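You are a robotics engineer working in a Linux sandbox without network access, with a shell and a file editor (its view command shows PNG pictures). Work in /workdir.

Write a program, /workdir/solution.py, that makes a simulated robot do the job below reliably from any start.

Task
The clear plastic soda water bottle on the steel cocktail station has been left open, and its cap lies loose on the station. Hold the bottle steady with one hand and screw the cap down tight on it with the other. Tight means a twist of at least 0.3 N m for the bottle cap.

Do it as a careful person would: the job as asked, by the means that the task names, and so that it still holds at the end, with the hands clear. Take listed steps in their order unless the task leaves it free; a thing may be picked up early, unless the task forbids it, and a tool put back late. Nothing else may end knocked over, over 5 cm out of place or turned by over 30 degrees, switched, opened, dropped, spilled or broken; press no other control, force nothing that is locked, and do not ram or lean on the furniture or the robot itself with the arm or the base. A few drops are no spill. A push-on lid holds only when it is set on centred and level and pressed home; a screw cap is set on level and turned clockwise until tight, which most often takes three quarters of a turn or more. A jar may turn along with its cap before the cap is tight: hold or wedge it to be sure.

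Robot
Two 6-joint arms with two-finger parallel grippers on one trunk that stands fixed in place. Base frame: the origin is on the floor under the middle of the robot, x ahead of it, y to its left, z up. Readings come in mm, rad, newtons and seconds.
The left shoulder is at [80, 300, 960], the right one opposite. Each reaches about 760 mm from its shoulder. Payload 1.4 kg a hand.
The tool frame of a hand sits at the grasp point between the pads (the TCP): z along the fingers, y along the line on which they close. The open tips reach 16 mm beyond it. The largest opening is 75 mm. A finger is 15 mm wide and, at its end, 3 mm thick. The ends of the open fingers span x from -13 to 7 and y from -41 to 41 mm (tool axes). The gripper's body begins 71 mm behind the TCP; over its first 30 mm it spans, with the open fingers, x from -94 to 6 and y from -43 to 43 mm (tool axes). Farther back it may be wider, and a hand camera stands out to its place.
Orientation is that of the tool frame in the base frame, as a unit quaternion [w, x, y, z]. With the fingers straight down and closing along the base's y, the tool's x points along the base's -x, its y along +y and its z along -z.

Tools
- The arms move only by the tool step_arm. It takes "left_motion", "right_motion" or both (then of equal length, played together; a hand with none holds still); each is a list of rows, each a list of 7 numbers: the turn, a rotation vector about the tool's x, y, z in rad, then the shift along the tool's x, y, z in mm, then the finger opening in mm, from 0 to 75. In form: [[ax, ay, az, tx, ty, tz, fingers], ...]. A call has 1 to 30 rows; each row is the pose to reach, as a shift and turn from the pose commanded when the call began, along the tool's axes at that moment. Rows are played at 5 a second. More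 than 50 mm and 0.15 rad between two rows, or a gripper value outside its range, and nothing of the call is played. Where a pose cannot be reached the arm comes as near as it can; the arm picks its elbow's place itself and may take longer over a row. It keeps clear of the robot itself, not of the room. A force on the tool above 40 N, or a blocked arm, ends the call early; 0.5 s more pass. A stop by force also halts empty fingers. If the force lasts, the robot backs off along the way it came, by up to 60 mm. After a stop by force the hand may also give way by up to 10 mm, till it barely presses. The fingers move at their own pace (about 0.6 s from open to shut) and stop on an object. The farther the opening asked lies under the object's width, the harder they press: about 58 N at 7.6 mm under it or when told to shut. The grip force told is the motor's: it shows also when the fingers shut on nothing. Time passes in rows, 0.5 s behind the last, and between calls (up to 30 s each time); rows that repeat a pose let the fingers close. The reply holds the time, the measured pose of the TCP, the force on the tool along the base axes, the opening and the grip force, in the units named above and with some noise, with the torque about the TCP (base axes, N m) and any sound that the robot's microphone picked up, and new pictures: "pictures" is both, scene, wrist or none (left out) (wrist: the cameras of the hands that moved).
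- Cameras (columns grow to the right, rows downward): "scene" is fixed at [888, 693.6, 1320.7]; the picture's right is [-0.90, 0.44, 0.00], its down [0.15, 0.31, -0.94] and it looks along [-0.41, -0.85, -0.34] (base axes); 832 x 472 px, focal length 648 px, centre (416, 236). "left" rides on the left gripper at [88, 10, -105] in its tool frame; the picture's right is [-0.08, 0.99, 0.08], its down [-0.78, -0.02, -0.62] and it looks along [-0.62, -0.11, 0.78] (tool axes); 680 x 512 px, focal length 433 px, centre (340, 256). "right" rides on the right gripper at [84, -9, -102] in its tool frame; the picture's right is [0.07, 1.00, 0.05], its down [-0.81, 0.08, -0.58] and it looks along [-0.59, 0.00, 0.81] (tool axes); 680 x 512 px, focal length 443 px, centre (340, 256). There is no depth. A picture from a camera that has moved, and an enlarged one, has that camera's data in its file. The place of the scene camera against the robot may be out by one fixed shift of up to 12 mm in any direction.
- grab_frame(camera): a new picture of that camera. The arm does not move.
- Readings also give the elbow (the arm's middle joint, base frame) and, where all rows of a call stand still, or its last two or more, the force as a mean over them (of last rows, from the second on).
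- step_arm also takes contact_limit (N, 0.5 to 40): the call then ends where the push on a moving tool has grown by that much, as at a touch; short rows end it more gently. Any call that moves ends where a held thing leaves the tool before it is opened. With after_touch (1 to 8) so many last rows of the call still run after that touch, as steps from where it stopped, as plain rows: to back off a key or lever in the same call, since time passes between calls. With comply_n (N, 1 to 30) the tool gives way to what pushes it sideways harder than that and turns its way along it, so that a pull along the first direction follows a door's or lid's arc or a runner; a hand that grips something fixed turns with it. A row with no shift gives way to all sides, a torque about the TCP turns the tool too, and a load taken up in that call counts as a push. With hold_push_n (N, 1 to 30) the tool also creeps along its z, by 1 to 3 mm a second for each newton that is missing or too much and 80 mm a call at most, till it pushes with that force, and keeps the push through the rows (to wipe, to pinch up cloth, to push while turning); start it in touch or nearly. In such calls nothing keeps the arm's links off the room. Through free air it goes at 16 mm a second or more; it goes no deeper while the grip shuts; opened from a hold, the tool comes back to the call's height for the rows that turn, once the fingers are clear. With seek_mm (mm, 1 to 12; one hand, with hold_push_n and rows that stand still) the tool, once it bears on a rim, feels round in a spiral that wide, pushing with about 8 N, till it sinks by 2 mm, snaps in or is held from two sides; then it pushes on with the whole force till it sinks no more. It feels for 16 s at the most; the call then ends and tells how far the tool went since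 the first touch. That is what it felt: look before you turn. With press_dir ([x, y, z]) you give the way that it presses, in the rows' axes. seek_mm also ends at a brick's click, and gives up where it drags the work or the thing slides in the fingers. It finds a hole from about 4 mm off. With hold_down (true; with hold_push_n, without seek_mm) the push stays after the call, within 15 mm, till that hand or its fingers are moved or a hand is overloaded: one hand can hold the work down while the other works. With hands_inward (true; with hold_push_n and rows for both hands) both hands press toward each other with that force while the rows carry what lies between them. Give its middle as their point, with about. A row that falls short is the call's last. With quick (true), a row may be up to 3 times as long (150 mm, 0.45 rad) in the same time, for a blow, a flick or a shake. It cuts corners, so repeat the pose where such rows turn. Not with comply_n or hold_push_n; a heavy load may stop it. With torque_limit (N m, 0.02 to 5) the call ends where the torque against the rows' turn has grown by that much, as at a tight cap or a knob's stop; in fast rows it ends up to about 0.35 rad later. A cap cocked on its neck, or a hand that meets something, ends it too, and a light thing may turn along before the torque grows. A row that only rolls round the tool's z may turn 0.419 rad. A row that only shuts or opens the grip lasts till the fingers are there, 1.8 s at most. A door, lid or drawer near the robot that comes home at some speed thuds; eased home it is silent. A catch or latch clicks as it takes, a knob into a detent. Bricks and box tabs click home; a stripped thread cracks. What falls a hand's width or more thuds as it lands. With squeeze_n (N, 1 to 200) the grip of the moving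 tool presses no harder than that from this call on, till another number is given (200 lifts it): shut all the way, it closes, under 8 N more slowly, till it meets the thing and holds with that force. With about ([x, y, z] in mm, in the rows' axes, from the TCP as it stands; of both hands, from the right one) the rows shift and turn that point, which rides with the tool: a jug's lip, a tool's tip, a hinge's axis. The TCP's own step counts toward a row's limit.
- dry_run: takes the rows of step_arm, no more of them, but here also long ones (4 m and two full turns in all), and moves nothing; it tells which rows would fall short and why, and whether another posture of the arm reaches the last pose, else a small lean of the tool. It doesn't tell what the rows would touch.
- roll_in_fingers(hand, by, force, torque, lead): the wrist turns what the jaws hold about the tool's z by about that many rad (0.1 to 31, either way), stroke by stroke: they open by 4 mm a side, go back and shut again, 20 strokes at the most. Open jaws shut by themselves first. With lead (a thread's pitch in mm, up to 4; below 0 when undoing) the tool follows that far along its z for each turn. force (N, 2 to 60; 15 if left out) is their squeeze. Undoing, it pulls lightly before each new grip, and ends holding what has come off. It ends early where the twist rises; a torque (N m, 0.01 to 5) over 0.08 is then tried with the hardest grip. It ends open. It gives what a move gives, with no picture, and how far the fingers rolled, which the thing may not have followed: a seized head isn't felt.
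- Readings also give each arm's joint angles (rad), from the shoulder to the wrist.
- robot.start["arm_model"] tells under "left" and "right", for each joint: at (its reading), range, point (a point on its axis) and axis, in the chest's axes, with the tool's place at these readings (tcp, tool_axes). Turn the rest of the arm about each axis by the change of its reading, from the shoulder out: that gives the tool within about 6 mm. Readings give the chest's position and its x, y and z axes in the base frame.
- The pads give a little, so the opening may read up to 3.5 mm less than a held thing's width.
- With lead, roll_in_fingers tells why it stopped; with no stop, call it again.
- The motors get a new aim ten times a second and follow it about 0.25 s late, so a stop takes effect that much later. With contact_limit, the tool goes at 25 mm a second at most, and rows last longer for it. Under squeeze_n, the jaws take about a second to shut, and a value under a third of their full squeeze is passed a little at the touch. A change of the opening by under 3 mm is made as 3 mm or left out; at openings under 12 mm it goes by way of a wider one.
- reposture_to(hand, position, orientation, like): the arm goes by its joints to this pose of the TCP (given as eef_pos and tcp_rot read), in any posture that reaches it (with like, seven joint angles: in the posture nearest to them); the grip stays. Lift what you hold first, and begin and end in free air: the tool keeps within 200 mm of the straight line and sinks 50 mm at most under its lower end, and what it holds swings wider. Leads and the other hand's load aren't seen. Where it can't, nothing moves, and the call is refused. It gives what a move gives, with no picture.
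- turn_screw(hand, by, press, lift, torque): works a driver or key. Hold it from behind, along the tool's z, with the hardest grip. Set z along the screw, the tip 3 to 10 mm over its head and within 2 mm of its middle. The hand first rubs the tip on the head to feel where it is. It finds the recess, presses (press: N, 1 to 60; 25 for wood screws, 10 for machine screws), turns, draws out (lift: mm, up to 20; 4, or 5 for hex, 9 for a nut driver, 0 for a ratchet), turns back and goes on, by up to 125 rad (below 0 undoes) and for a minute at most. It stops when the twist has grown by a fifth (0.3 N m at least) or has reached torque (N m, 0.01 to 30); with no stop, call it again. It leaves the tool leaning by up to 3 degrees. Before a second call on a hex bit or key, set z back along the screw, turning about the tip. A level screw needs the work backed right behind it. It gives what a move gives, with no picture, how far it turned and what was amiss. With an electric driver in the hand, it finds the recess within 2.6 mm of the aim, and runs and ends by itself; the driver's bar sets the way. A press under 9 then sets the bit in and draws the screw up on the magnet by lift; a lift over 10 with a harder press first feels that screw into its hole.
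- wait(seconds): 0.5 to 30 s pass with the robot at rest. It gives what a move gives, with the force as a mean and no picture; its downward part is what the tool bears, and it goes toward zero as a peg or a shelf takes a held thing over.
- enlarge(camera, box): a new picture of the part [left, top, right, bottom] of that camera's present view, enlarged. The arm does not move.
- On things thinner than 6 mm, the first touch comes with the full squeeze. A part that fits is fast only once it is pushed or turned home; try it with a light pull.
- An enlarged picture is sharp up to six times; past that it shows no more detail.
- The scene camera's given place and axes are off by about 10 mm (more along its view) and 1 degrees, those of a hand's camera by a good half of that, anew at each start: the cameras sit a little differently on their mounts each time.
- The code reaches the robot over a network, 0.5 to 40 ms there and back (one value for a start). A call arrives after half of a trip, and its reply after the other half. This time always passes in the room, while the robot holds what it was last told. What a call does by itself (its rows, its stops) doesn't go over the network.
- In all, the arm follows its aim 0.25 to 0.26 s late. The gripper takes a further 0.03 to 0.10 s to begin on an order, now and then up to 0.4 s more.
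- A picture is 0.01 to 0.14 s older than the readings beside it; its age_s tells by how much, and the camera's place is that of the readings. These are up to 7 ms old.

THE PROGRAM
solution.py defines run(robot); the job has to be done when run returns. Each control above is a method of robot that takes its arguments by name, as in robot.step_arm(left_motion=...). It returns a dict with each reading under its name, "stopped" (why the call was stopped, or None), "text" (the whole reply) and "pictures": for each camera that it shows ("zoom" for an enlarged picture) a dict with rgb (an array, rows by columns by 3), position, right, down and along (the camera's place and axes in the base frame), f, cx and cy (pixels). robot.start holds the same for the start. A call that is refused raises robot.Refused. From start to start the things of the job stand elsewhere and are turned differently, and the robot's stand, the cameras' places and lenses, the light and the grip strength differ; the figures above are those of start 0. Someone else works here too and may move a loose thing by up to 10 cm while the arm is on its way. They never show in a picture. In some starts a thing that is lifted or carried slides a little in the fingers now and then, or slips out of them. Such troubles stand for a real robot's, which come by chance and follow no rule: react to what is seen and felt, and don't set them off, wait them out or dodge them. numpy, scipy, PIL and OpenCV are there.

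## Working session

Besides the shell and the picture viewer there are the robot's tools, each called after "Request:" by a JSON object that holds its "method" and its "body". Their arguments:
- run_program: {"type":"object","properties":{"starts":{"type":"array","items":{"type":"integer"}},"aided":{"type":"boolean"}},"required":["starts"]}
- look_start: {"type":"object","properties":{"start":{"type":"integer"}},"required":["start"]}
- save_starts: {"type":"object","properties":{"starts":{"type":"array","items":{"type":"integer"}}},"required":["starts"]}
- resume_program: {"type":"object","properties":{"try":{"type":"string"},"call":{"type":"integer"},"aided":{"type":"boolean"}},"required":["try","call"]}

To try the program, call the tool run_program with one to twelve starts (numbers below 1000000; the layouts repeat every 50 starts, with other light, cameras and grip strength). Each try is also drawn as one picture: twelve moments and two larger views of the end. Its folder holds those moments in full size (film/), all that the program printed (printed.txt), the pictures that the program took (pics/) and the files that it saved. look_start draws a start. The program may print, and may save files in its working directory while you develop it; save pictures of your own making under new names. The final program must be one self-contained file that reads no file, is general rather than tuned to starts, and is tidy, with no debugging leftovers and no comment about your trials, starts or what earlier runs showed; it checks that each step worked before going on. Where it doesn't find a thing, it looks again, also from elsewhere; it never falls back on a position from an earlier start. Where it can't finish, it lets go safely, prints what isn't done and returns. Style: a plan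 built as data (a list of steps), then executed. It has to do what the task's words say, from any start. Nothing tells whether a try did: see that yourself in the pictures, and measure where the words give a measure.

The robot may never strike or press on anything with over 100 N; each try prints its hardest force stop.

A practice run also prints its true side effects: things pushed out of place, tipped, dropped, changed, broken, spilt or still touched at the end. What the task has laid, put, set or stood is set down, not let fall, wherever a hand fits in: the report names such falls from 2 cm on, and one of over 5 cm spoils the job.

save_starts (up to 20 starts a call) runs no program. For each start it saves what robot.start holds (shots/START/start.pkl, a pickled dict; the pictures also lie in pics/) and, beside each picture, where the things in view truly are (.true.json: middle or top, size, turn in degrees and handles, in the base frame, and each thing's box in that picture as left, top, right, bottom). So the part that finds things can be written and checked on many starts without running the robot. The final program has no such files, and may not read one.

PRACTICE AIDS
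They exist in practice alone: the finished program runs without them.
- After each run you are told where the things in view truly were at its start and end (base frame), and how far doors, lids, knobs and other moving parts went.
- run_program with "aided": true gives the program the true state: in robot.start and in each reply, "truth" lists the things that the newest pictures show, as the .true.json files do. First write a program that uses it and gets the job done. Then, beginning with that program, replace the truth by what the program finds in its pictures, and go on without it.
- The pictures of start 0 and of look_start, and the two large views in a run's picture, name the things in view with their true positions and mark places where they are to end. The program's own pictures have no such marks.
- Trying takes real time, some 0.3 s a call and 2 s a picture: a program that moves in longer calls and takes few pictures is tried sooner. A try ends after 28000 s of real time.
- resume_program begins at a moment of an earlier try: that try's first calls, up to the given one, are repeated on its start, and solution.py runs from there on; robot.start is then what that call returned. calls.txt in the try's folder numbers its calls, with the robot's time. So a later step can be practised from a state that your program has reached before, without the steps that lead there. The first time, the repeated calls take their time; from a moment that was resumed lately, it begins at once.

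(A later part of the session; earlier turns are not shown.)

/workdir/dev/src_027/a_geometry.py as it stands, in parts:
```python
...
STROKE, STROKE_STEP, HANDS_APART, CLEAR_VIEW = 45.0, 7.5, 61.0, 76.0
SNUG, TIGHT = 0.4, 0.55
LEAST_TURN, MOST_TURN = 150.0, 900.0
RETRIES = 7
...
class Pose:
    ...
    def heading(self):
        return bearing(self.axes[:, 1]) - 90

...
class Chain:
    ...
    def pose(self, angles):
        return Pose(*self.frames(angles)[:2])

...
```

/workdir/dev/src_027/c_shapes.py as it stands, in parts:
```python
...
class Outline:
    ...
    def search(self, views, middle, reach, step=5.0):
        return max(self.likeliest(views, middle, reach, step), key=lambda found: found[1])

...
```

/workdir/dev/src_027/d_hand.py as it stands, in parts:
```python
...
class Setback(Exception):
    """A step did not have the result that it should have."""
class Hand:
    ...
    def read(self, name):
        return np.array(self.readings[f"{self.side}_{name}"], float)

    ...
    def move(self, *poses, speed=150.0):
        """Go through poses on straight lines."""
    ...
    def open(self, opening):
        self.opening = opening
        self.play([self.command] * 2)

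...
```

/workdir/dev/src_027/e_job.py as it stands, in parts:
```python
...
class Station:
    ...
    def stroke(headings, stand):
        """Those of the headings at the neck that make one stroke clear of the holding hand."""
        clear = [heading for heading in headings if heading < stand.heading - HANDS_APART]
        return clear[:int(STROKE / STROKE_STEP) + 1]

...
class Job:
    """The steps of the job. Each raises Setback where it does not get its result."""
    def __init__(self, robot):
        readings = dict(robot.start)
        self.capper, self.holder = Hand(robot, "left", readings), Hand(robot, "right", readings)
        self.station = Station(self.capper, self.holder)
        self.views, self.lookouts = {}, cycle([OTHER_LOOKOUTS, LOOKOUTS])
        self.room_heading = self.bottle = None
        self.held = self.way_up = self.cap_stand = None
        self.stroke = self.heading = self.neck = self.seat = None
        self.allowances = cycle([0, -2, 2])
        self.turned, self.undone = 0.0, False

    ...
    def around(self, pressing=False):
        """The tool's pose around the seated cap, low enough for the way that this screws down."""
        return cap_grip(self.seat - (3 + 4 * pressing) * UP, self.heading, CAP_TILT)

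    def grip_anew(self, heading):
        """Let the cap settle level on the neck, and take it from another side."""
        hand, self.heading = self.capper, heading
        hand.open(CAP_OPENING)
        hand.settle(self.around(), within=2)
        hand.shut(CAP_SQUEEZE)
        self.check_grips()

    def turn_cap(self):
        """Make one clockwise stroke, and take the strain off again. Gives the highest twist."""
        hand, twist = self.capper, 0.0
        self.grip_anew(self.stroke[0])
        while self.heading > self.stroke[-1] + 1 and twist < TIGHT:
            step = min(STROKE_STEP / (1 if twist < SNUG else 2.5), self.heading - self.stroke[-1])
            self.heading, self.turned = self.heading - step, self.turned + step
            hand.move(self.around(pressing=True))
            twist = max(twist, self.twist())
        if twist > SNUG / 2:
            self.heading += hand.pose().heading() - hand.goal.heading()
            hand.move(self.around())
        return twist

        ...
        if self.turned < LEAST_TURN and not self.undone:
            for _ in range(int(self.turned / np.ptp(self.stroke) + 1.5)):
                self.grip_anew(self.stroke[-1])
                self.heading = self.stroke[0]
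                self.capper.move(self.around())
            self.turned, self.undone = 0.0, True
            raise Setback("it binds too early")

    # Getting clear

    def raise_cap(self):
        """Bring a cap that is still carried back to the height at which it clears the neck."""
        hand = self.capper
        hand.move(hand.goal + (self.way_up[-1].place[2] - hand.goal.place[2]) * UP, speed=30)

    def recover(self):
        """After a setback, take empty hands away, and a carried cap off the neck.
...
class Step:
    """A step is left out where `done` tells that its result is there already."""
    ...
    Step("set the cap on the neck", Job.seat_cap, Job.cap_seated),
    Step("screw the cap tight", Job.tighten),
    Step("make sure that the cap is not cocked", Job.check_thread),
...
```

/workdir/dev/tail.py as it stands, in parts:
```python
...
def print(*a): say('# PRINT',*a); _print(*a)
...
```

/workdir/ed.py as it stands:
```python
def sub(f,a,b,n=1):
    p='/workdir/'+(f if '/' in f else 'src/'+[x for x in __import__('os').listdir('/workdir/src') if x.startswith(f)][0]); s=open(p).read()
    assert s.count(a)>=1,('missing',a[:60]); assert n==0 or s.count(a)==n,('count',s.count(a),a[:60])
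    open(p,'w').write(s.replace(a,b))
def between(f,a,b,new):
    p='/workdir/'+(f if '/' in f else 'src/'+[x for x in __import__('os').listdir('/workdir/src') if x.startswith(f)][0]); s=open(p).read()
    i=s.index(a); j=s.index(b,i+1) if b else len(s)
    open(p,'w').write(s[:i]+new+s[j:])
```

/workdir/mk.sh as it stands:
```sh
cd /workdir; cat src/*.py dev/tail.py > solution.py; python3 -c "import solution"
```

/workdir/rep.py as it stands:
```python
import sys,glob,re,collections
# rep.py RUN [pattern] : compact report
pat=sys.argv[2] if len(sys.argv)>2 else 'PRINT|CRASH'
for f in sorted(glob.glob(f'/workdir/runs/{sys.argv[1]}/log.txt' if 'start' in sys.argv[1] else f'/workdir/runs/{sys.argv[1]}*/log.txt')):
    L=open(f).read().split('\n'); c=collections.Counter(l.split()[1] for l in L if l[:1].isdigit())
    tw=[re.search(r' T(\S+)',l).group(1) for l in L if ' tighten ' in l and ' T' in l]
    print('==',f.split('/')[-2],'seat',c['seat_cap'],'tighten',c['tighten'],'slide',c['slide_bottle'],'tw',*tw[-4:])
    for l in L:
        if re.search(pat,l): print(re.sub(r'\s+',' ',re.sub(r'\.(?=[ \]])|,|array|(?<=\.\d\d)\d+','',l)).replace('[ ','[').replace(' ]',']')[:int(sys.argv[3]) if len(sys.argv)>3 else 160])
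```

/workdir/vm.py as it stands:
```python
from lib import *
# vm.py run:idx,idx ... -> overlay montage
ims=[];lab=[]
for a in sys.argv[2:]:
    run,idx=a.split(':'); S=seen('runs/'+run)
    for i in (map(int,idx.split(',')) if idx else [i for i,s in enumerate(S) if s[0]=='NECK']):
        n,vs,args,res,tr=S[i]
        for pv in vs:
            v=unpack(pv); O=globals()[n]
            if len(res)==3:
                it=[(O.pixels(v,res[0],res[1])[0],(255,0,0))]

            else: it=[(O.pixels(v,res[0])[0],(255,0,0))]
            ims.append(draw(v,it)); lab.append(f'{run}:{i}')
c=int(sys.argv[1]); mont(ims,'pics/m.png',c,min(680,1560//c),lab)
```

```bash
cd /workdir && python3 - <<'E'
import re,glob
R=[]
for d in sorted(glob.glob('runs/02[3-7]*')):
    tw=[]
    for l in open(d+'/log.txt'):
        m=re.search(r' tighten .* T(\S+)/(\S+)',l)
        if m: tw.append((float(m.group(1))-float(m.group(2)))/2)
    k=next((i for i,t in enumerate(tw) if t>0.22),None)
    if k: R.append((len(tw)-k,d[-12:],k,'free %.2f'%max(tw[:k-4]),' '.join('%.2f'%t for t in tw[k:])))
R.sort(reverse=True)
for r in R[:9]+R[-3:]: print(*r)
print(max(r[3] for r in R))
E
```

```text
47 025_start300 33 free 0.14 0.27 0.40 0.50 0.10 0.62 0.07 0.01 0.07 0.05 0.06 0.00 0.05 0.04 0.03 0.06 0.04 0.06 0.04 0.05 0.04 0.04 0.08 0.07 0.06 0.10 0.01 0.06 0.06 0.07 0.07 0.06 0.06 0.04 0.04 0.05 0.06 0.08 0.01 0.04 0.04 0.17 0.28 0.00 0.43 0.45 0.55 0.04
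14 026_start328 33 free 0.10 0.32 0.31 0.42 0.06 0.53 0.54 0.45 0.37 0.30 0.31 0.43 0.47 0.76 0.17
13 025_start308 33 free 0.11 0.23 0.49 0.43 0.51 0.53 0.07 0.41 0.33 0.47 0.48 0.52 0.70 0.04
12 027_start360 33 free 0.11 0.29 -0.02 0.33 0.15 0.42 0.46 0.26 0.34 0.43 0.50 0.55 0.04
12 024_start304 34 free 0.11 0.31 -0.00 0.32 0.24 0.48 0.54 0.53 0.53 0.45 0.55 0.67 0.11
12 023_start207 34 free 0.10 0.27 0.37 0.04 0.50 0.50 0.54 0.52 0.46 0.41 0.53 0.55 0.04
11 026_start331 33 free 0.12 0.28 0.40 0.43 0.45 0.40 0.12 0.29 0.54 0.51 0.63 0.14
10 027_start355 33 free 0.12 0.29 0.27 0.49 0.14 0.41 0.48 0.51 0.52 0.67 0.11
10 027_start339 33 free 0.11 0.29 0.30 0.06 0.18 0.45 0.50 0.52 0.52 0.58 0.14
5 023_start213 34 free 0.12 0.32 0.10 0.46 0.56 0.17
4 027_start336 33 free 0.12 0.26 0.31 0.55 0.11
4 024_start303 36 free 0.11 0.39 0.48 0.61 0.17
free 0.14
```

```bash
cd /workdir && cat > /tmp/e7.py <<'E'
from ed import *
between('e_',"    def turn_cap(self)","    # Getting clear",'''    def turned(self, twist=-np.inf):
        """How far the cap has been turned against more than this twist."""
        return sum(angle for angle, felt in self.turns if felt > twist)

    def cap_tight(self):
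        """Tight by its twist, or snug for so long that the bottle turns in the fingers."""
        return self.turned(TIGHT) > 0 or self.turned(SNUG) > SNUG_TURN

    def turn_cap(self):
        """Make one clockwise stroke, and take the strain off again."""
        hand, twist = self.capper, 0.0
        self.grip_anew(self.stroke[0])
        while self.heading > self.stroke[-1] + 1 and not self.cap_tight():
            step = min(STROKE_STEP / (1 if twist < SNUG else 2.5), self.heading - self.stroke[-1])
            self.heading -= step
            hand.move(self.around(pressing=True))
            twist = self.twist()
            self.turns.append((step, twist))
        if twist > SNUG / 2:
            self.heading += hand.pose().heading() - hand.goal.heading()
            hand.move(self.around())

    def tighten(self):
        while not self.cap_tight():
            if self.turned() > MOST_TURN:
                raise Setback("the cap turns without getting tight")
            self.turn_cap()

    def check_thread(self):
        """A cap that binds after a short way may be cocked, so it is undone, once."""
        if self.turned() < LEAST_TURN and not self.undone:
            strokes = int(self.turned() / np.ptp(self.stroke) + 1.5)
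            self.turns, self.undone = [], True
            for _ in range(strokes):
                self.grip_anew(self.stroke[-1])
                self.heading = self.stroke[0]
                self.capper.move(self.around())
            raise Setback("it binds too early")

''')
sub('e_',"self.turned, self.undone = 0.0, False","self.turns, self.undone = [], False")
sub('a_',"LEAST_TURN, MOST_TURN = 150.0, 900.0","SNUG_TURN, LEAST_TURN, MOST_TURN = 25.0, 150.0, 900.0")
sub('e_','Step("screw the cap tight", Job.tighten),','Step("screw the cap tight", Job.tighten, Job.cap_tight),')
E
PYTHONPATH=/workdir python3 /tmp/e7.py && sh mk.sh && grep -n "self.turned\b[^(]" src/*.py; timeout 500 python3 t14.py 'FAIL|APPR|SIGHT' 1 2
```

```text
1 C[ 64 -69] B[619 11] d52 C[716 25] d150 h34 room[0 0] FAIL steep
4 C[ 35 -62] B[ 613 -132] d88 C[672 -79] d139 h32 room[0 0] FAIL steep
14 C[78 31] B[617 -40] d48 C[714 69] d153 h30 room[0 0] FAIL steep
18 C[45 16] B[ 669 -116] d84 C[710 92] d142 h17 room[0 0] FAIL steep
21 C[45 51] B[ 634 -103] d59 C[729 40] d138 h34 room[0 0] FAIL steep
38 C[ 72 -41] B[ 599 -165] d74 C[711 -4] d176 h4 room[0 0] FAIL steep
2 C[ 54 -22] B[ 611 -149] d58 C[719 -58] d157 h30 room[0 0] FAIL steep
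4 C[ 35 -39] B[ 613 -132] d89 C[672 -56] d142 h32 room[0 0] FAIL steep
11 B[ 96 -13] B[ 675 -131] d125 C[623 134] d77 FAIL bottle
16 B[51 69] B[685 -40] d132 C[598 120] d51 h33 APPROACH4 work[-1 20] sw12 k30
18 C[51 46] B[ 669 -116] d60 C[716 122] d136 h17 room[0 0] FAIL steep
23 C[ 49 -37] B[ 633 -206] d43 C[727 -5] d132 h4 room[0 0] FAIL steep
34 C[ 50 -25] B[637 -13] d50 C[734 18] d145 h26 room[0 0] FAIL steep
39 C[ 58 -28] B[669 -38] d55 C[724 23] d117 h33 room[0 0] FAIL steep
```

Request:
{"method": "run_program", "body": {"starts": [412,415,422,424,425,426,429,423,428,430,418,421]}}

```text
start 412: the program ran to its end; ended at 350 s after 231 calls; force stops 1, the hardest at 40 N; side effects: none; picture: runs/028_start412/film.png
truly, at the start (base frame, mm): soda water bottle middle [627.0, -139.0, 898.0], turned -14.0 degrees; still water bottle middle [583.0, -305.0, 873.0], turned -88.0 degrees; bottle cap middle [583.0, -305.0, 957.0], turned -88.0 degrees; lime juice bottle middle [573.0, -539.0, 868.0], turned -111.0 degrees; bottle cap middle [639.0, 29.0, 792.0], turned 65.0 degrees
truly, at the end (base frame, mm): soda water bottle middle [624.0, -138.0, 898.0], turned -6.0 degrees; bottle cap middle [583.0, -305.0, 957.0], turned -88.0 degrees; still water bottle middle [583.0, -305.0, 873.0], turned -88.0 degrees; bottle cap middle [624.0, -138.0, 1009.0], turned 112.0 degrees; lime juice bottle middle [573.0, -539.0, 868.0], turned -111.0 degrees
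Could not set the cap on the neck: the left arm stopped: stopped in row 5 (left hand): the force on the tool passed its limit at 40 N (the readings are from after the stop); the commanded pose is now the measured one.
Could not set the cap on the neck: cap and neck are not both to be seen.
The cap is screwed on tight.

start 415: the program ran to its end; ended at 241 s after 150 calls; force stops 0; side effects: none; picture: runs/028_start415/film.png
truly, at the start (base frame, mm): soda water bottle middle [621.0, -108.0, 898.0], turned -2.0 degrees; still water bottle middle [547.0, -348.0, 872.0], turned -144.0 degrees; bottle cap middle [547.0, -348.0, 957.0], turned -144.0 degrees; lime juice bottle middle [523.0, -574.0, 867.0], turned -150.0 degrees; bottle cap middle [523.0, -574.0, 947.0], turned -150.0 degrees; bottle cap middle [607.0, -4.0, 791.0], turned 66.0 degrees; sugar syrup bottle middle [504.0, -658.0, 901.0], turned -113.0 degrees; bottle cap middle [504.0, -658.0, 1014.0], turned -113.0 degrees
truly, at the end (base frame, mm): soda water bottle middle [616.0, -105.0, 898.0], turned 2.0 degrees; bottle cap middle [547.0, -348.0, 957.0], turned -144.0 degrees; still water bottle middle [547.0, -348.0, 872.0], turned -144.0 degrees; bottle cap middle [616.0, -105.0, 1008.0], turned 117.0 degrees; bottle cap middle [523.0, -574.0, 947.0], turned -150.0 degrees; lime juice bottle middle [523.0, -574.0, 867.0], turned -150.0 degrees; bottle cap middle [504.0, -658.0, 1014.0], turned -113.0 degrees
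Could not screw the cap tight: the left arm stopped: out of reach.
The cap is screwed on tight.

start 422: the program ran to its end; ended at 264 s after 169 calls; force stops 0; side effects: none; picture: runs/028_start422/film.png
truly, at the start (base frame, mm): soda water bottle middle [614.0, -75.0, 900.0], turned -17.0 degrees; still water bottle middle [627.0, -243.0, 874.0], turned -66.0 degrees; bottle cap middle [627.0, -243.0, 959.0], turned -66.0 degrees; lime juice bottle middle [629.0, -468.0, 870.0], turned -86.0 degrees; bottle cap middle [629.0, -468.0, 949.0], turned -86.0 degrees; sugar syrup bottle middle [613.0, -582.0, 903.0], turned -79.0 degrees; bottle cap middle [684.0, 79.0, 793.0], turned 120.0 degrees; bottle cap middle [613.0, -582.0, 1016.0], turned -79.0 degrees; whisky bottle middle [688.0, -588.0, 912.0], turned 128.0 degrees; bar spoon middle [780.0, -496.0, 958.0], turned -165.0 degrees; speed pourer middle [688.0, -588.0, 1070.0], turned 128.0 degrees
truly, at the end (base frame, mm): soda water bottle middle [614.0, -76.0, 900.0], turned -19.0 degrees; bottle cap middle [627.0, -243.0, 959.0], turned -66.0 degrees; bottle cap middle [614.0, -76.0, 1010.0], turned 178.0 degrees; still water bottle middle [627.0, -243.0, 874.0], turned -66.0 degrees; bottle cap middle [629.0, -468.0, 949.0], turned -86.0 degrees; lime juice bottle middle [629.0, -468.0, 870.0], turned -86.0 degrees; bottle cap middle [613.0, -582.0, 1016.0], turned -79.0 degrees
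The cap is screwed on tight.

start 424: the program ran to its end; ended at 233 s after 147 calls; force stops 0; side effects: none; picture: runs/028_start424/film.png
truly, at the start (base frame, mm): soda water bottle middle [555.0, -84.0, 903.0], turned -151.0 degrees; still water bottle middle [596.0, -265.0, 877.0], turned -67.0 degrees; bottle cap middle [596.0, -265.0, 962.0], turned -67.0 degrees; lime juice bottle middle [629.0, -485.0, 872.0], turned -112.0 degrees; bottle cap middle [629.0, -485.0, 952.0], turned -112.0 degrees; bottle cap middle [579.0, 74.0, 796.0], turned 77.0 degrees; rinse tin middle [739.0, -435.0, 873.0], turned 64.0 degrees; sugar syrup bottle middle [622.0, -595.0, 905.0], turned -36.0 degrees
truly, at the end (base frame, mm): soda water bottle middle [554.0, -83.0, 903.0], turned -150.0 degrees; bottle cap middle [596.0, -265.0, 962.0], turned -67.0 degrees; bottle cap middle [554.0, -83.0, 1013.0], turned 120.0 degrees; still water bottle middle [596.0, -265.0, 877.0], turned -67.0 degrees; bottle cap middle [629.0, -485.0, 952.0], turned -112.0 degrees; lime juice bottle middle [629.0, -485.0, 872.0], turned -112.0 degrees
The cap is screwed on tight.

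start 425: the program ran to its end; ended at 236 s after 145 calls; force stops 0; side effects: none; picture: runs/028_start425/film.png
truly, at the start (base frame, mm): soda water bottle middle [625.0, 15.0, 891.0], turned 48.0 degrees; still water bottle middle [644.0, -198.0, 865.0], turned -125.0 degrees; bottle cap middle [644.0, -198.0, 950.0], turned -125.0 degrees; lime juice bottle middle [625.0, -452.0, 860.0], turned -145.0 degrees; bottle cap middle [625.0, -452.0, 940.0], turned -145.0 degrees; sugar syrup bottle middle [630.0, -559.0, 894.0], turned -99.0 degrees; bottle cap middle [630.0, -559.0, 1007.0], turned -99.0 degrees; whisky bottle middle [711.0, -548.0, 903.0], turned 69.0 degrees; speed pourer middle [711.0, -548.0, 1060.0], turned 69.0 degrees; bar spoon middle [801.0, -429.0, 949.0], turned -127.0 degrees
truly, at the end (base frame, mm): soda water bottle middle [621.0, 20.0, 891.0], turned 50.0 degrees; bottle cap middle [644.0, -198.0, 950.0], turned -125.0 degrees; bottle cap middle [625.0, -452.0, 940.0], turned -145.0 degrees; still water bottle middle [644.0, -198.0, 865.0], turned -125.0 degrees; bottle cap middle [621.0, 20.0, 1001.0], turned 119.0 degrees; lime juice bottle middle [625.0, -452.0, 860.0], turned -145.0 degrees; bottle cap middle [630.0, -559.0, 1007.0], turned -99.0 degrees; sugar syrup bottle middle [630.0, -559.0, 894.0], turned -99.0 degrees
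The cap is screwed on tight.

start 426: the program ran to its end; ended at 263 s after 173 calls; force stops 0; side effects: none; picture: runs/028_start426/film.png
truly, at the start (base frame, mm): soda water bottle middle [545.0, -43.0, 891.0], turned -3.0 degrees; still water bottle middle [559.0, -275.0, 865.0], turned -123.0 degrees; bottle cap middle [559.0, -275.0, 950.0], turned -123.0 degrees; lime juice bottle middle [553.0, -510.0, 860.0], turned -131.0 degrees; bottle cap middle [553.0, -510.0, 940.0], turned -131.0 degrees; bottle cap middle [584.0, 31.0, 784.0], turned 33.0 degrees; sugar syrup bottle middle [548.0, -622.0, 894.0], turned -60.0 degrees; rinse tin middle [676.0, -520.0, 861.0], turned 96.0 degrees
truly, at the end (base frame, mm): soda water bottle middle [542.0, -40.0, 891.0], turned -1.0 degrees; bottle cap middle [559.0, -275.0, 950.0], turned -123.0 degrees; still water bottle middle [559.0, -275.0, 865.0], turned -123.0 degrees; bottle cap middle [542.0, -40.0, 1001.0], turned 121.0 degrees; bottle cap middle [553.0, -510.0, 940.0], turned -131.0 degrees; lime juice bottle middle [553.0, -510.0, 860.0], turned -131.0 degrees; bar spoon middle [668.0, -488.0, 949.0], turned -173.0 degrees
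The cap is screwed on tight.

start 429: the program ran to its end; ended at 248 s after 153 calls; force stops 0; side effects: none; picture: runs/028_start429/film.png
truly, at the start (base frame, mm): soda water bottle middle [588.0, -213.0, 897.0], turned -102.0 degrees; still water bottle middle [605.0, -312.0, 872.0], turned -134.0 degrees; bottle cap middle [605.0, -312.0, 956.0], turned -134.0 degrees; bottle cap middle [657.0, 33.0, 791.0], turned 90.0 degrees
truly, at the end (base frame, mm): soda water bottle middle [585.0, -210.0, 897.0], turned -104.0 degrees; bottle cap middle [585.0, -210.0, 1007.0], turned 124.0 degrees; bottle cap middle [605.0, -312.0, 956.0], turned -134.0 degrees; still water bottle middle [605.0, -312.0, 872.0], turned -134.0 degrees
The cap is screwed on tight.

start 423: the program ran to its end; ended at 311 s after 199 calls; force stops 0; side effects: none; picture: runs/028_start423/film.png
truly, at the start (base frame, mm): soda water bottle middle [633.0, -206.0, 907.0], turned -164.0 degrees; still water bottle middle [634.0, -307.0, 881.0], turned -48.0 degrees; bottle cap middle [634.0, -307.0, 966.0], turned -48.0 degrees; lime juice bottle middle [659.0, -537.0, 876.0], turned -79.0 degrees; bottle cap middle [659.0, -537.0, 956.0], turned -79.0 degrees; bottle cap middle [678.0, 32.0, 800.0], turned 59.0 degrees; rinse tin middle [762.0, -472.0, 877.0], turned 59.0 degrees; bar spoon middle [775.0, -441.0, 965.0], turned 149.0 degrees; sugar syrup bottle middle [648.0, -630.0, 910.0], turned -96.0 degrees; bottle cap middle [648.0, -630.0, 1023.0], turned -96.0 degrees
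truly, at the end (base frame, mm): soda water bottle middle [630.0, -193.0, 907.0], turned -162.0 degrees; bottle cap middle [630.0, -193.0, 1017.0], turned 110.0 degrees; bottle cap middle [634.0, -307.0, 966.0], turned -48.0 degrees; still water bottle middle [634.0, -307.0, 881.0], turned -48.0 degrees; bottle cap middle [659.0, -537.0, 956.0], turned -79.0 degrees
Could not hold the bottle: the bottle is no longer where it was.
The cap is screwed on tight.

start 428: the program ran to its end; ended at 248 s after 151 calls; force stops 0; side effects: none; picture: runs/028_start428/film.png
truly, at the start (base frame, mm): soda water bottle middle [625.0, -96.0, 903.0], turned -14.0 degrees; still water bottle middle [619.0, -184.0, 877.0], turned -39.0 degrees; bottle cap middle [619.0, -184.0, 962.0], turned -39.0 degrees; bottle cap middle [616.0, 146.0, 796.0], turned 34.0 degrees
truly, at the end (base frame, mm): soda water bottle middle [622.0, -94.0, 903.0], turned -14.0 degrees; bottle cap middle [619.0, -184.0, 962.0], turned -39.0 degrees; bottle cap middle [602.0, -427.0, 952.0], turned -114.0 degrees; bottle cap middle [622.0, -94.0, 1013.0], turned 23.0 degrees; still water bottle middle [619.0, -184.0, 877.0], turned -39.0 degrees; lime juice bottle middle [602.0, -427.0, 872.0], turned -114.0 degrees
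The cap is screwed on tight.

start 430: the program ran to its end; ended at 269 s after 165 calls; force stops 0; side effects: none; picture: runs/028_start430/film.png
truly, at the start (base frame, mm): soda water bottle middle [635.0, -188.0, 893.0], turned -83.0 degrees; still water bottle middle [586.0, -269.0, 867.0], turned -149.0 degrees; bottle cap middle [586.0, -269.0, 952.0], turned -149.0 degrees; lime juice bottle middle [558.0, -527.0, 863.0], turned -64.0 degrees; bottle cap middle [558.0, -527.0, 942.0], turned -64.0 degrees; sugar syrup bottle middle [551.0, -617.0, 896.0], turned -101.0 degrees; bottle cap middle [634.0, 48.0, 786.0], turned 103.0 degrees
truly, at the end (base frame, mm): soda water bottle middle [637.0, -186.0, 893.0], turned -95.0 degrees; bottle cap middle [586.0, -269.0, 952.0], turned -149.0 degrees; still water bottle middle [586.0, -269.0, 867.0], turned -149.0 degrees; bottle cap middle [637.0, -186.0, 1003.0], turned 93.0 degrees; bottle cap middle [558.0, -527.0, 942.0], turned -64.0 degrees; lime juice bottle middle [558.0, -527.0, 863.0], turned -64.0 degrees; sugar syrup bottle middle [551.0, -617.0, 896.0], turned -101.0 degrees
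The cap is screwed on tight.

start 418: the program ran to its end; ended at 271 s after 183 calls; force stops 0; side effects: none; picture: runs/028_start418/film.png
truly, at the start (base frame, mm): soda water bottle middle [669.0, -116.0, 901.0], turned -6.0 degrees; still water bottle middle [677.0, -248.0, 875.0], turned -129.0 degrees; bottle cap middle [677.0, -248.0, 960.0], turned -129.0 degrees; bottle cap middle [665.0, 76.0, 794.0], turned 105.0 degrees
truly, at the end (base frame, mm): soda water bottle middle [668.0, -112.0, 901.0], turned -6.0 degrees; bottle cap middle [677.0, -248.0, 960.0], turned -129.0 degrees; bottle cap middle [668.0, -112.0, 1011.0], turned 139.0 degrees; still water bottle middle [677.0, -248.0, 875.0], turned -129.0 degrees; bottle cap middle [686.0, -473.0, 950.0], turned -39.0 degrees
The cap is screwed on tight.

start 421: the program ran to its end; ended at 290 s after 198 calls; force stops 0; side effects: none; picture: runs/028_start421/film.png
truly, at the start (base frame, mm): soda water bottle middle [634.0, -103.0, 899.0], turned 128.0 degrees; still water bottle middle [599.0, -313.0, 874.0], turned -150.0 degrees; bottle cap middle [599.0, -313.0, 958.0], turned -150.0 degrees; bottle cap middle [684.0, -11.0, 793.0], turned 80.0 degrees
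truly, at the end (base frame, mm): soda water bottle middle [630.0, -97.0, 899.0], turned 130.0 degrees; bottle cap middle [599.0, -313.0, 958.0], turned -150.0 degrees; still water bottle middle [599.0, -313.0, 874.0], turned -150.0 degrees; bottle cap middle [630.0, -97.0, 1010.0], turned 163.0 degrees
The cap is screwed on tight.
```

```bash
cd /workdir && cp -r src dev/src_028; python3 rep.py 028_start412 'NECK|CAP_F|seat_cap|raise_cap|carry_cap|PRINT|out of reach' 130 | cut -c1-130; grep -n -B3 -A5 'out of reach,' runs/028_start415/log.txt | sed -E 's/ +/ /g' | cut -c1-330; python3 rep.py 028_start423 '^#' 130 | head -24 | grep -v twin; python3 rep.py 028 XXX
```

```text
== 028_start412 seat 15 tighten 40 slide 14 tw 0.15/-0.07 0.65/-0.4 0.79/-0.74 0.15/0.0
#b out of reach 75 ((-62.88) (Stand(foot=([613.2 -100.7 783.4]) heading=(52.06)) [(-13.42) (-20.92) (-28.42) (-35.92) (-43.42) (-5
60 carry_cap l t106 p[613 -102 1062] e[0.5 -1.3 -3.1] r[-0 -0 -0.1] o36.1 
# 9 CAP_F lean[0.6 -0.7] s0.56 moved[-2.6 0.4 2.1]
# 10 NECK lean[-0.4 1.3] s0.69 moved[-2 7.5 5.7] rel[-1.9 8.7 -18.1]
# 11 CAP_F lean[1.1 1.2] s0.56 moved[0.7 -0.5 -0]
# 12 NECK lean[-0.6 1.1] s0.68 moved[0.3 0.9 -0.5] rel[0.5 0.9 -13.1]
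# 13 NECK lean[-1.2 1.2] s0.79 moved[0.5 0.3 -0.6] rel[-0.3 -0.6 -7.7]
72 seat_cap l t132 p[614 -92 1025] e[1 0.6 2.7] r[-0.2 -0.7 0] o36.1 rel[0.6 0.2 -8.3] T-0.04/-0.09 
73 seat_cap l t133 p[614 -92 1021] e[1 -0.1 13.6] r[-0.5 -1 -0.1] o36.1 rel[0.7 -0.5 -12.5] T0.0/-0.01 stopped in row 5 (left hand
# PRINT Could not set the cap on the neck: the left arm stopped: stopped in row 5 (left hand): the force on the tool passed its li
75 raise_cap l t136 p[615 -91 1061] e[0.9 1.4 -1] r[0 0.1 0.1] o36.1 [('stops so far' '1 the hardest at 40 N')]
#b out of reach 75 ((-62.88) (Stand(foot=([613.2 -100.7 783.4]) heading=(52.06)) [(-13.42) (-20.92) (-28.42) (-35.92) (-43.42) (-5
76 carry_cap l t138 p[615 -99 1061] e[0.8 1.1 -1.7] r[-0 -0 0] o36.1 [('stops so far' '1 the hardest at 40 N')]
# 14 CAP_F lean[-0.5 0.7] s0.54 moved[-0.4 -0.4 -0.2]
# 15 NECK lean[-0.3 1.1] s0.71 moved[-4.4 7.1 4.1] rel[-4.7 7.4 -21]
# 16 CAP_F lean[-0.7 -1.4] s0.58 moved[0.2 0.5 0.3]
# 17 NECK lean[-0.6 1.3] s0.70 moved[1.9 3.2 1.1] rel[0.4 3.2 -11.7]
# 18 NECK lean[-1.3 1.4] s0.72 moved[-0.3 -0.5 0] rel[-0.7 -0.8 -6.6]
# 19 NECK lean[-1.2 1.7] s0.72 moved[-1.2 -1.8 0.2] rel[-0 -0.9 -8]
# 20 NECK lean[-0.9 1.3] s0.69 moved[-0.3 -0.6 -0] rel[0.1 -1.3 -8.9]
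# 21 NECK lean[-0.9 1.5] s0.71 moved[-0.1 -0.2 -0.1] rel[1.7 -2.2 -8.3]
# 22 NECK lean[-0.4 1] s0.75 moved[0.2 -0.5 -0.9] rel[2.2 -2.2 -8.5]
99 seat_cap l t172 p[610 -94 1033] e[1.4 -1 11.1] r[-0.9 -1.2 -0.2] o36.1 rel[-0.8 0 0] T-0.01/0.04 [('stops so far' '1 the hardes
# 23 NECK lean[-0.6 1.4] s0.72 moved[0.9 0.9 -0.6] rel[1.6 0.9 -0.6]
101 seat_cap l t173 p[612 -93 1033] e[2.2 -0.6 11.2] r[-1 -1.4 0] o36.1 rel[1 -0.2 -0.2] T0.01/0.0 [('stops so far' '1 the hardest
# 24 NECK lean[-0.6 0.9] s0.70 moved[1.4 1.5 -0.9] rel[0.4 1.7 -0.7]
103 seat_cap l t175 p[612 -93 1033] e[1.3 -1.2 11.4] r[-1.1 -1.5 -0.1] o36.1 rel[-0.2 -1.4 -0.3] T0.04/0.01 [('stops so far' '1 th
# 25 NECK lean[-0.4 0.7] s0.66 moved[0.5 0 -0.8] rel[0.8 1.4 -0.6]
105 seat_cap l t176 p[613 -91 1032] e[1.1 -0 10.8] r[-0.9 -1.2 -0.1] o36.1 rel[0.2 0.5 -1.2] T0.03/-0.04 [('stops so far' '1 the h
# 26 NECK lean[1.3 -0.3] s0.52 moved[0 0.2 0.2] rel[-0.2 -0.3 1.4]
107 seat_cap l t177 p[612 -91 1031] e[1.6 -0.7 10.2] r[-0.8 -1.1 -0] o36.1 rel[-0.8 0.2 -2.1] T0.01/0.03 [('stops so far' '1 the h
# 27 NECK lean[0.2 0.9] s0.44 moved[-0.9 -0.6 0.9] rel[-0.1 -0.8 3]
109 seat_cap l t178 p[610 -92 1031] e[2.1 -2.6 10.1] r[-1.1 -1.5 -0.1] o36.1 rel[-1.9 -0.2 -2.5] T0.02/0.02 [('stops so far' '1 th
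# 28 NECK lean[0.3 0.6] s0.39 moved[-1.5 -1 1.4] rel[0.4 -0.8 3.9]
111 seat_cap l t180 p[609 -91 1031] e[2.8 -2.9 10.3] r[-1.1 -1.5 -0.3] o36.1 rel[-2 1.5 -2.6] T-0.03/-0.03 [('stops so far' '1 the
# 29 NECK lean[4.8 -4.1] s0.43 moved[-0.2 -0.7 -0.6] rel[1.8 -2.2 2]
113 seat_cap l t181 p[608 -91 1031] e[3.2 -1.8 10.6] r[-1.1 -1.5 -0.2] o36.1 rel[-2.3 2.7 -2.6] T-0.08/-0.09 [('stops so far' '1 t
# 30 NECK lean[7.2 -0.9] s0.39 moved[0.9 1.6 -0.4] rel[3.2 -1.2 2.2]
115 seat_cap l t182 p[608 -90 1031] e[3 -2 11] r[-1.1 -1.5 -0.1] o36.1 rel[-3.3 1.8 -2.5] T-0.03/-0.04 [('stops so far' '1 the har
# 31 NECK lean[7.3 -0.8] s0.41 moved[0.1 0.4 -0.3] rel[3.5 -1.4 2.2]
117 seat_cap l t184 p[609 -88 1030] e[3.7 -0.5 10.1] r[-1.2 -1.7 0] o36.1 rel[-2.1 3.3 -3.7] T0.02/-0.06 [('stops so far' '1 the h
# 32 NECK lean[2 1.5] s0.31 moved[1.7 2 -1] rel[3.8 -1.2 2.6]
119 seat_cap l t185 p[609 -88 1030] e[3.8 -0.9 10.8] r[-1.4 -1.8 -0.1] o36.1 rel[-3.6 1.7 -3.2] T-0.03/-0.02 [('stops so far' '1 t
# 33 NECK lean[0.8 1.6] s0.27 moved[-1.3 0.9 2.4] rel[2.3 -0.9 5.7]
# PRINT Could not set the cap on the neck: cap and neck are not both to be seen.
121 raise_cap l t188 p[607 -84 1060] e[1.8 2.2 -1.9] r[0 -0.1 0.1] o36.1 [('stops so far' '1 the hardest at 40 N')]
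#b out of reach 75 ((-62.88) (Stand(foot=([613.2 -100.7 783.4]) heading=(52.06)) [(-13.42) (-20.92) (-28.42) (-35.92) (-43.42) (-5
122 carry_cap l t190 p[614 -100 1065] e[-0.4 0.4 2.3] r[-0.3 -0.6 -0.1] o36.1 [('stops so far' '1 the hardest at 40 N')]
# 34 CAP_F lean[-1.1 -0.3] s0.58 moved[0.5 0 -0.1]
# 35 NECK lean[-0.5 1.4] s0.70 moved[-7.2 11.8 5.2] rel[-6.9 11.9 -20.2]
# 36 CAP_F lean[0.2 -0.2] s0.60 moved[-0.4 0.2 -0.3]
# 37 NECK lean[-0.9 1.4] s0.71 moved[1.9 2.8 -0.3] rel[1.3 3.5 -15.8]
# 38 NECK lean[-1.4 1.7] s0.79 moved[0.3 -0.1 -0.6] rel[0.3 0.6 -8]
# 39 NECK lean[-1.1 1.6] s0.79 moved[0.2 -0.2 -0.5] rel[-0.7 -0.3 -6]
# 40 NECK lean[-0.9 1.7] s0.77 moved[0.1 -0.1 -0.3] rel[-1.6 0.6 -6.3]
141 seat_cap l t223 p[612 -86 1023] e[0.4 0.6 1.1] r[-0.1 0 -0.1] o36.1 rel[2.1 0.1 -9.9] T0.03/0.07 [('stops so far' '1 the harde
142 seat_cap l t225 p[611 -87 1018] e[-0.4 -0 10.3] r[-0.7 -0.8 -0.3] o36.1 rel[1.5 -0.7 -15.7] T0.07/0.08 [('stops so far' '1 the
# PRINT The cap is screwed on tight.
79-# 12 NECK lean[0.2 0. ] s0.32 moved[ 0.2 -0.1 -0.2] rel[-0.2 -0.1 2.7]
80-65 seat_cap l t117 p[ 627. -100. 1029.] e[ 2.3 -1. 4.5] r[-0.5 -0.6 0.1] o33.9 rel[-1.1 0.7 -6.9] T0.05/-0.04 
81-66 seat_cap l t119 p[ 629. -102. 1026.] e[ 4.2 -3.5 16.1] r[-2. -2.6 0. ] o33.9 rel[ 1.4 -2.1 -10.2] T0.06/0.0 
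82:67 grip_anew l t121 p[ 629. -103. 1027.] e[ 4.2 -4.1 17.3] r[-2.2 -2.8 0.1] o57.9 [('left hand out of reach, approached as far as the arm can', "row 1 (row 1: the arm can't take that pose from this posture; short by 0.0 mm and 0.07 rad)")]
83-# PRINT Could not screw the cap tight: the left arm stopped: out of reach.
84-69 grip_anew l t122 p[ 629. -103. 1027.] e[-0.1 -0.1 0.1] r[0. 0. 0.] o57.9 
85-70 grip_anew l t124 p[ 629. -102. 1014.] e[-0.5 -0.5 -0.9] r[ 0.1 0.2 -0.2] o57.9 
86-71 grip_anew l t126 p[ 629. -103. 1014.] e[-0.8 -1.9 -0.4] r[-0.1 0. -0.1] o35.2 
87-72 tighten l t127 p[ 629. -102. 1015.] e[-0.3 -0.2 4.3] r[-0.3 -0.5 0.5] o35.2 rel[ 1.7 -1.6 -20.8] T-0.01/-0.07 
== 028_start423 seat 2 tighten 41 slide 15 tw 0.6/-0.47 0.64/-0.46 0.62/-0.57 0.02/-0.09
# cal right [0.9 2.1 -2] [3.8 7.6 -1] lens [83.5 -11.9 -96.7] room 1.6
# cal left [-3.8 -3.7 -8.9] [-16.6 4 2.8] lens [81.8 0.2 -101.2] room -0.1
#b t to be seen 1 ((0.75) (([634.2 -201 790.9]) ([8.9 13 -1.4]))) 0.0s
# edge 0.7 [598.2 -201.4 790.9] depth 36
# survey [634.2 -201 790.9] [-7.7 17 1.4]
# 1 search STILL_WATER v4 [639 -302.2 791] s0.48 moved err 3.2s
#b e the bottle 12 ((10.0) Stand(foot=([634.2 -201 790.9]) heading=(9.78))) 0.3s
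# 2 search BOTTLE v1 [637.9 -202.3 791.2] s0.50 moved[3.7 -1.3 0.3] err 0.7s
# 3 search BOTTLE v1 [638.2 -203.2 795.1] s0.30 moved[0.3 -1 3.9] err 0.2s
# RIVAL (([685.3 -137.1 792.1]) (0.40))
# PRINT Could not hold the bottle: the bottle is no longer where it was.
# 4 search BOTTLE v4 [632.5 -202 791.6] s0.34 moved err 3.3s
# 5 search STILL_WATER v4 [642.5 -305.7 790.4] s0.42 moved err 1.5s
#b e the bottle 13 ((10.0) Stand(foot=([632.5 -202 791.6]) heading=(9.71))) 0.1s
# 6 search BOTTLE v1 [638.2 -202.3 790.3] s0.50 moved[5.6 -0.3 -1.3] err 0.2s
# 7 search BOTTLE v1 [641.2 -201.1 798.1] s0.35 moved[3 1.2 7.8] err 0.2s
# RIVAL (([684.6 -137.1 790.3]) (0.36))
== 028_start412 seat 15 tighten 40 slide 14 tw 0.15/-0.07 0.65/-0.4 0.79/-0.74 0.15/0.0
== 028_start415 seat 3 tighten 41 slide 14 tw 0.6/-0.43 0.57/-0.49 0.79/-0.61 0.09/-0.11
== 028_start418 seat 6 tighten 42 slide 15 tw 0.62/-0.46 0.6/-0.5 0.73/-0.53 0.05/-0.07
== 028_start421 seat 7 tighten 39 slide 24 tw 0.16/-0.07 0.56/-0.49 0.6/-0.51 0.04/-0.12
== 028_start422 seat 3 tighten 39 slide 15 tw 0.53/-0.49 0.25/-0.11 0.59/-0.54 0.09/-0.18
== 028_start423 seat 2 tighten 41 slide 15 tw 0.6/-0.47 0.64/-0.46 0.62/-0.57 0.02/-0.09
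== 028_start424 seat 2 tighten 40 slide 13 tw 0.14/-0.04 0.58/-0.5 0.7/-0.66 0.1/-0.07
== 028_start425 seat 2 tighten 41 slide 13 tw 0.54/-0.47 0.08/-0.17 0.65/-0.56 0.12/-0.14
== 028_start426 seat 6 tighten 40 slide 24 tw 0.02/0.11 0.54/-0.49 0.67/-0.58 0.04/-0.05
== 028_start428 seat 2 tighten 42 slide 14 tw 0.6/-0.46 0.55/-0.46 0.67/-0.55 0.1/-0.07
== 028_start429 seat 2 tighten 39 slide 20 tw 0.42/-0.45 0.54/-0.45 0.57/-0.54 0.16/-0.23
== 028_start430 seat 2 tighten 42 slide 15 tw 0.59/-0.39 0.55/-0.41 0.61/-0.5 0.14/-0.12
```

```bash
cd /workdir && sed -n '70,74p' runs/028_start412/calls.txt | cut -c1-400; python3 - <<'E'
import re,glob
o=[]
for d in sorted(glob.glob('runs/02[4-8]*')):
    z=[];L=open(d+'/log.txt').read().split('\n')
    for l in L:
        m=re.search(r' seat_cap .* rel\[\s*\S+\s+\S+\s+(\S+?)\s*\]',l)
        if m: z.append(m.group(1))
    if len(z)>2: print(d[-12:],*z)
    elif z: o.append(float(z[0]))
print(sorted(o))
E
grep -c RIVAL runs/02[4-8]*/log.txt | grep -v ':0'; python3 vm.py 3 028_start423:2,3,7
```

```text
70 128.6 s step_arm
71 128.7 s enlarge
72 131.9 s step_arm
73 133.4 s step_arm
74 134.1 s reposture_to
024_start213 -0.9 -0.9 -6.3 -16.
024_start300 0.4 0.5 -4.5 -14.7
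024_start308 3.2 3.5 2.7 2.7 -2.7 -8.1 -10.4
026_start316 0.1 0.3 0.3 -3.7 -12.7 -15.6
026_start321 -0.8 -7.4 -16.
026_start328 1.8 -5.7 -13.8
026_start329 0.1 0.5 0.5 0.5 0.4 0.4 0.4 0.4 -2.7 0.8 1. 1. 0.9 0.9 -6.9 -14.9
026_start330 0.5 0.5 0.4 -7.2 -14.4
027_start337 -1.9 -2. -6.1 -18.2
027_start339 0.4 0.4 -9.8 -14.8
027_start361 0.3 0.2 0.7 -5.3 -15.1
028_start412 -8.3 -12.5 0. -0.2 -0.3 -1.2 -2.1 -2.5 -2.6 -2.6 -2.5 -3.7 -3.2 -9.9 -15.7
028_start415 -3. -6.9 -10.2
028_start418 -1.4 -0.3 -0.8 -1.5 -4. -18.2
028_start421 1. 0.6 0.9 0.7 -2. -13.6 -14.6
028_start422 0.6 -8.6 -14.7
028_start426 -0.6 0.4 0.3 -1.5 -4.4 -16.3
[-13.9, -13.8, -13.2, -13.0, -12.6, -12.4, -12.2, -12.1, -12.1, -11.9, -11.7, -11.7, -11.3, -11.0, -10.9, -10.6, -10.4, -10.4, -10.4, -10.0, -10.0, -9.5, -9.5, -9.4, -9.4, -9.4, -9.2, -8.9, -8.9, -8.7, -8.5, -8.1, -7.8, -7.7, -7.0, -4.8, -4.6]
runs/024_start303/log.txt:1
runs/024_start308/log.txt:1
runs/024_start309/log.txt:1
runs/025_start301/log.txt:1
runs/025_start302/log.txt:1
runs/025_start304/log.txt:1
runs/025_start306/log.txt:1
runs/025_start308/log.txt:1
runs/025_start311/log.txt:1
runs/026_start314/log.txt:1
runs/026_start317/log.txt:2
runs/026_start323/log.txt:2
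runs/026_start329/log.txt:1
runs/026_start330/log.txt:1
runs/027_start335/log.txt:1
runs/027_start339/log.txt:1
runs/027_start355/log.txt:1
runs/028_start412/log.txt:2
runs/028_start421/log.txt:1
runs/028_start423/log.txt:3
runs/028_start424/log.txt:1
runs/028_start426/log.txt:1
runs/028_start428/log.txt:1
runs/028_start430/log.txt:1
```

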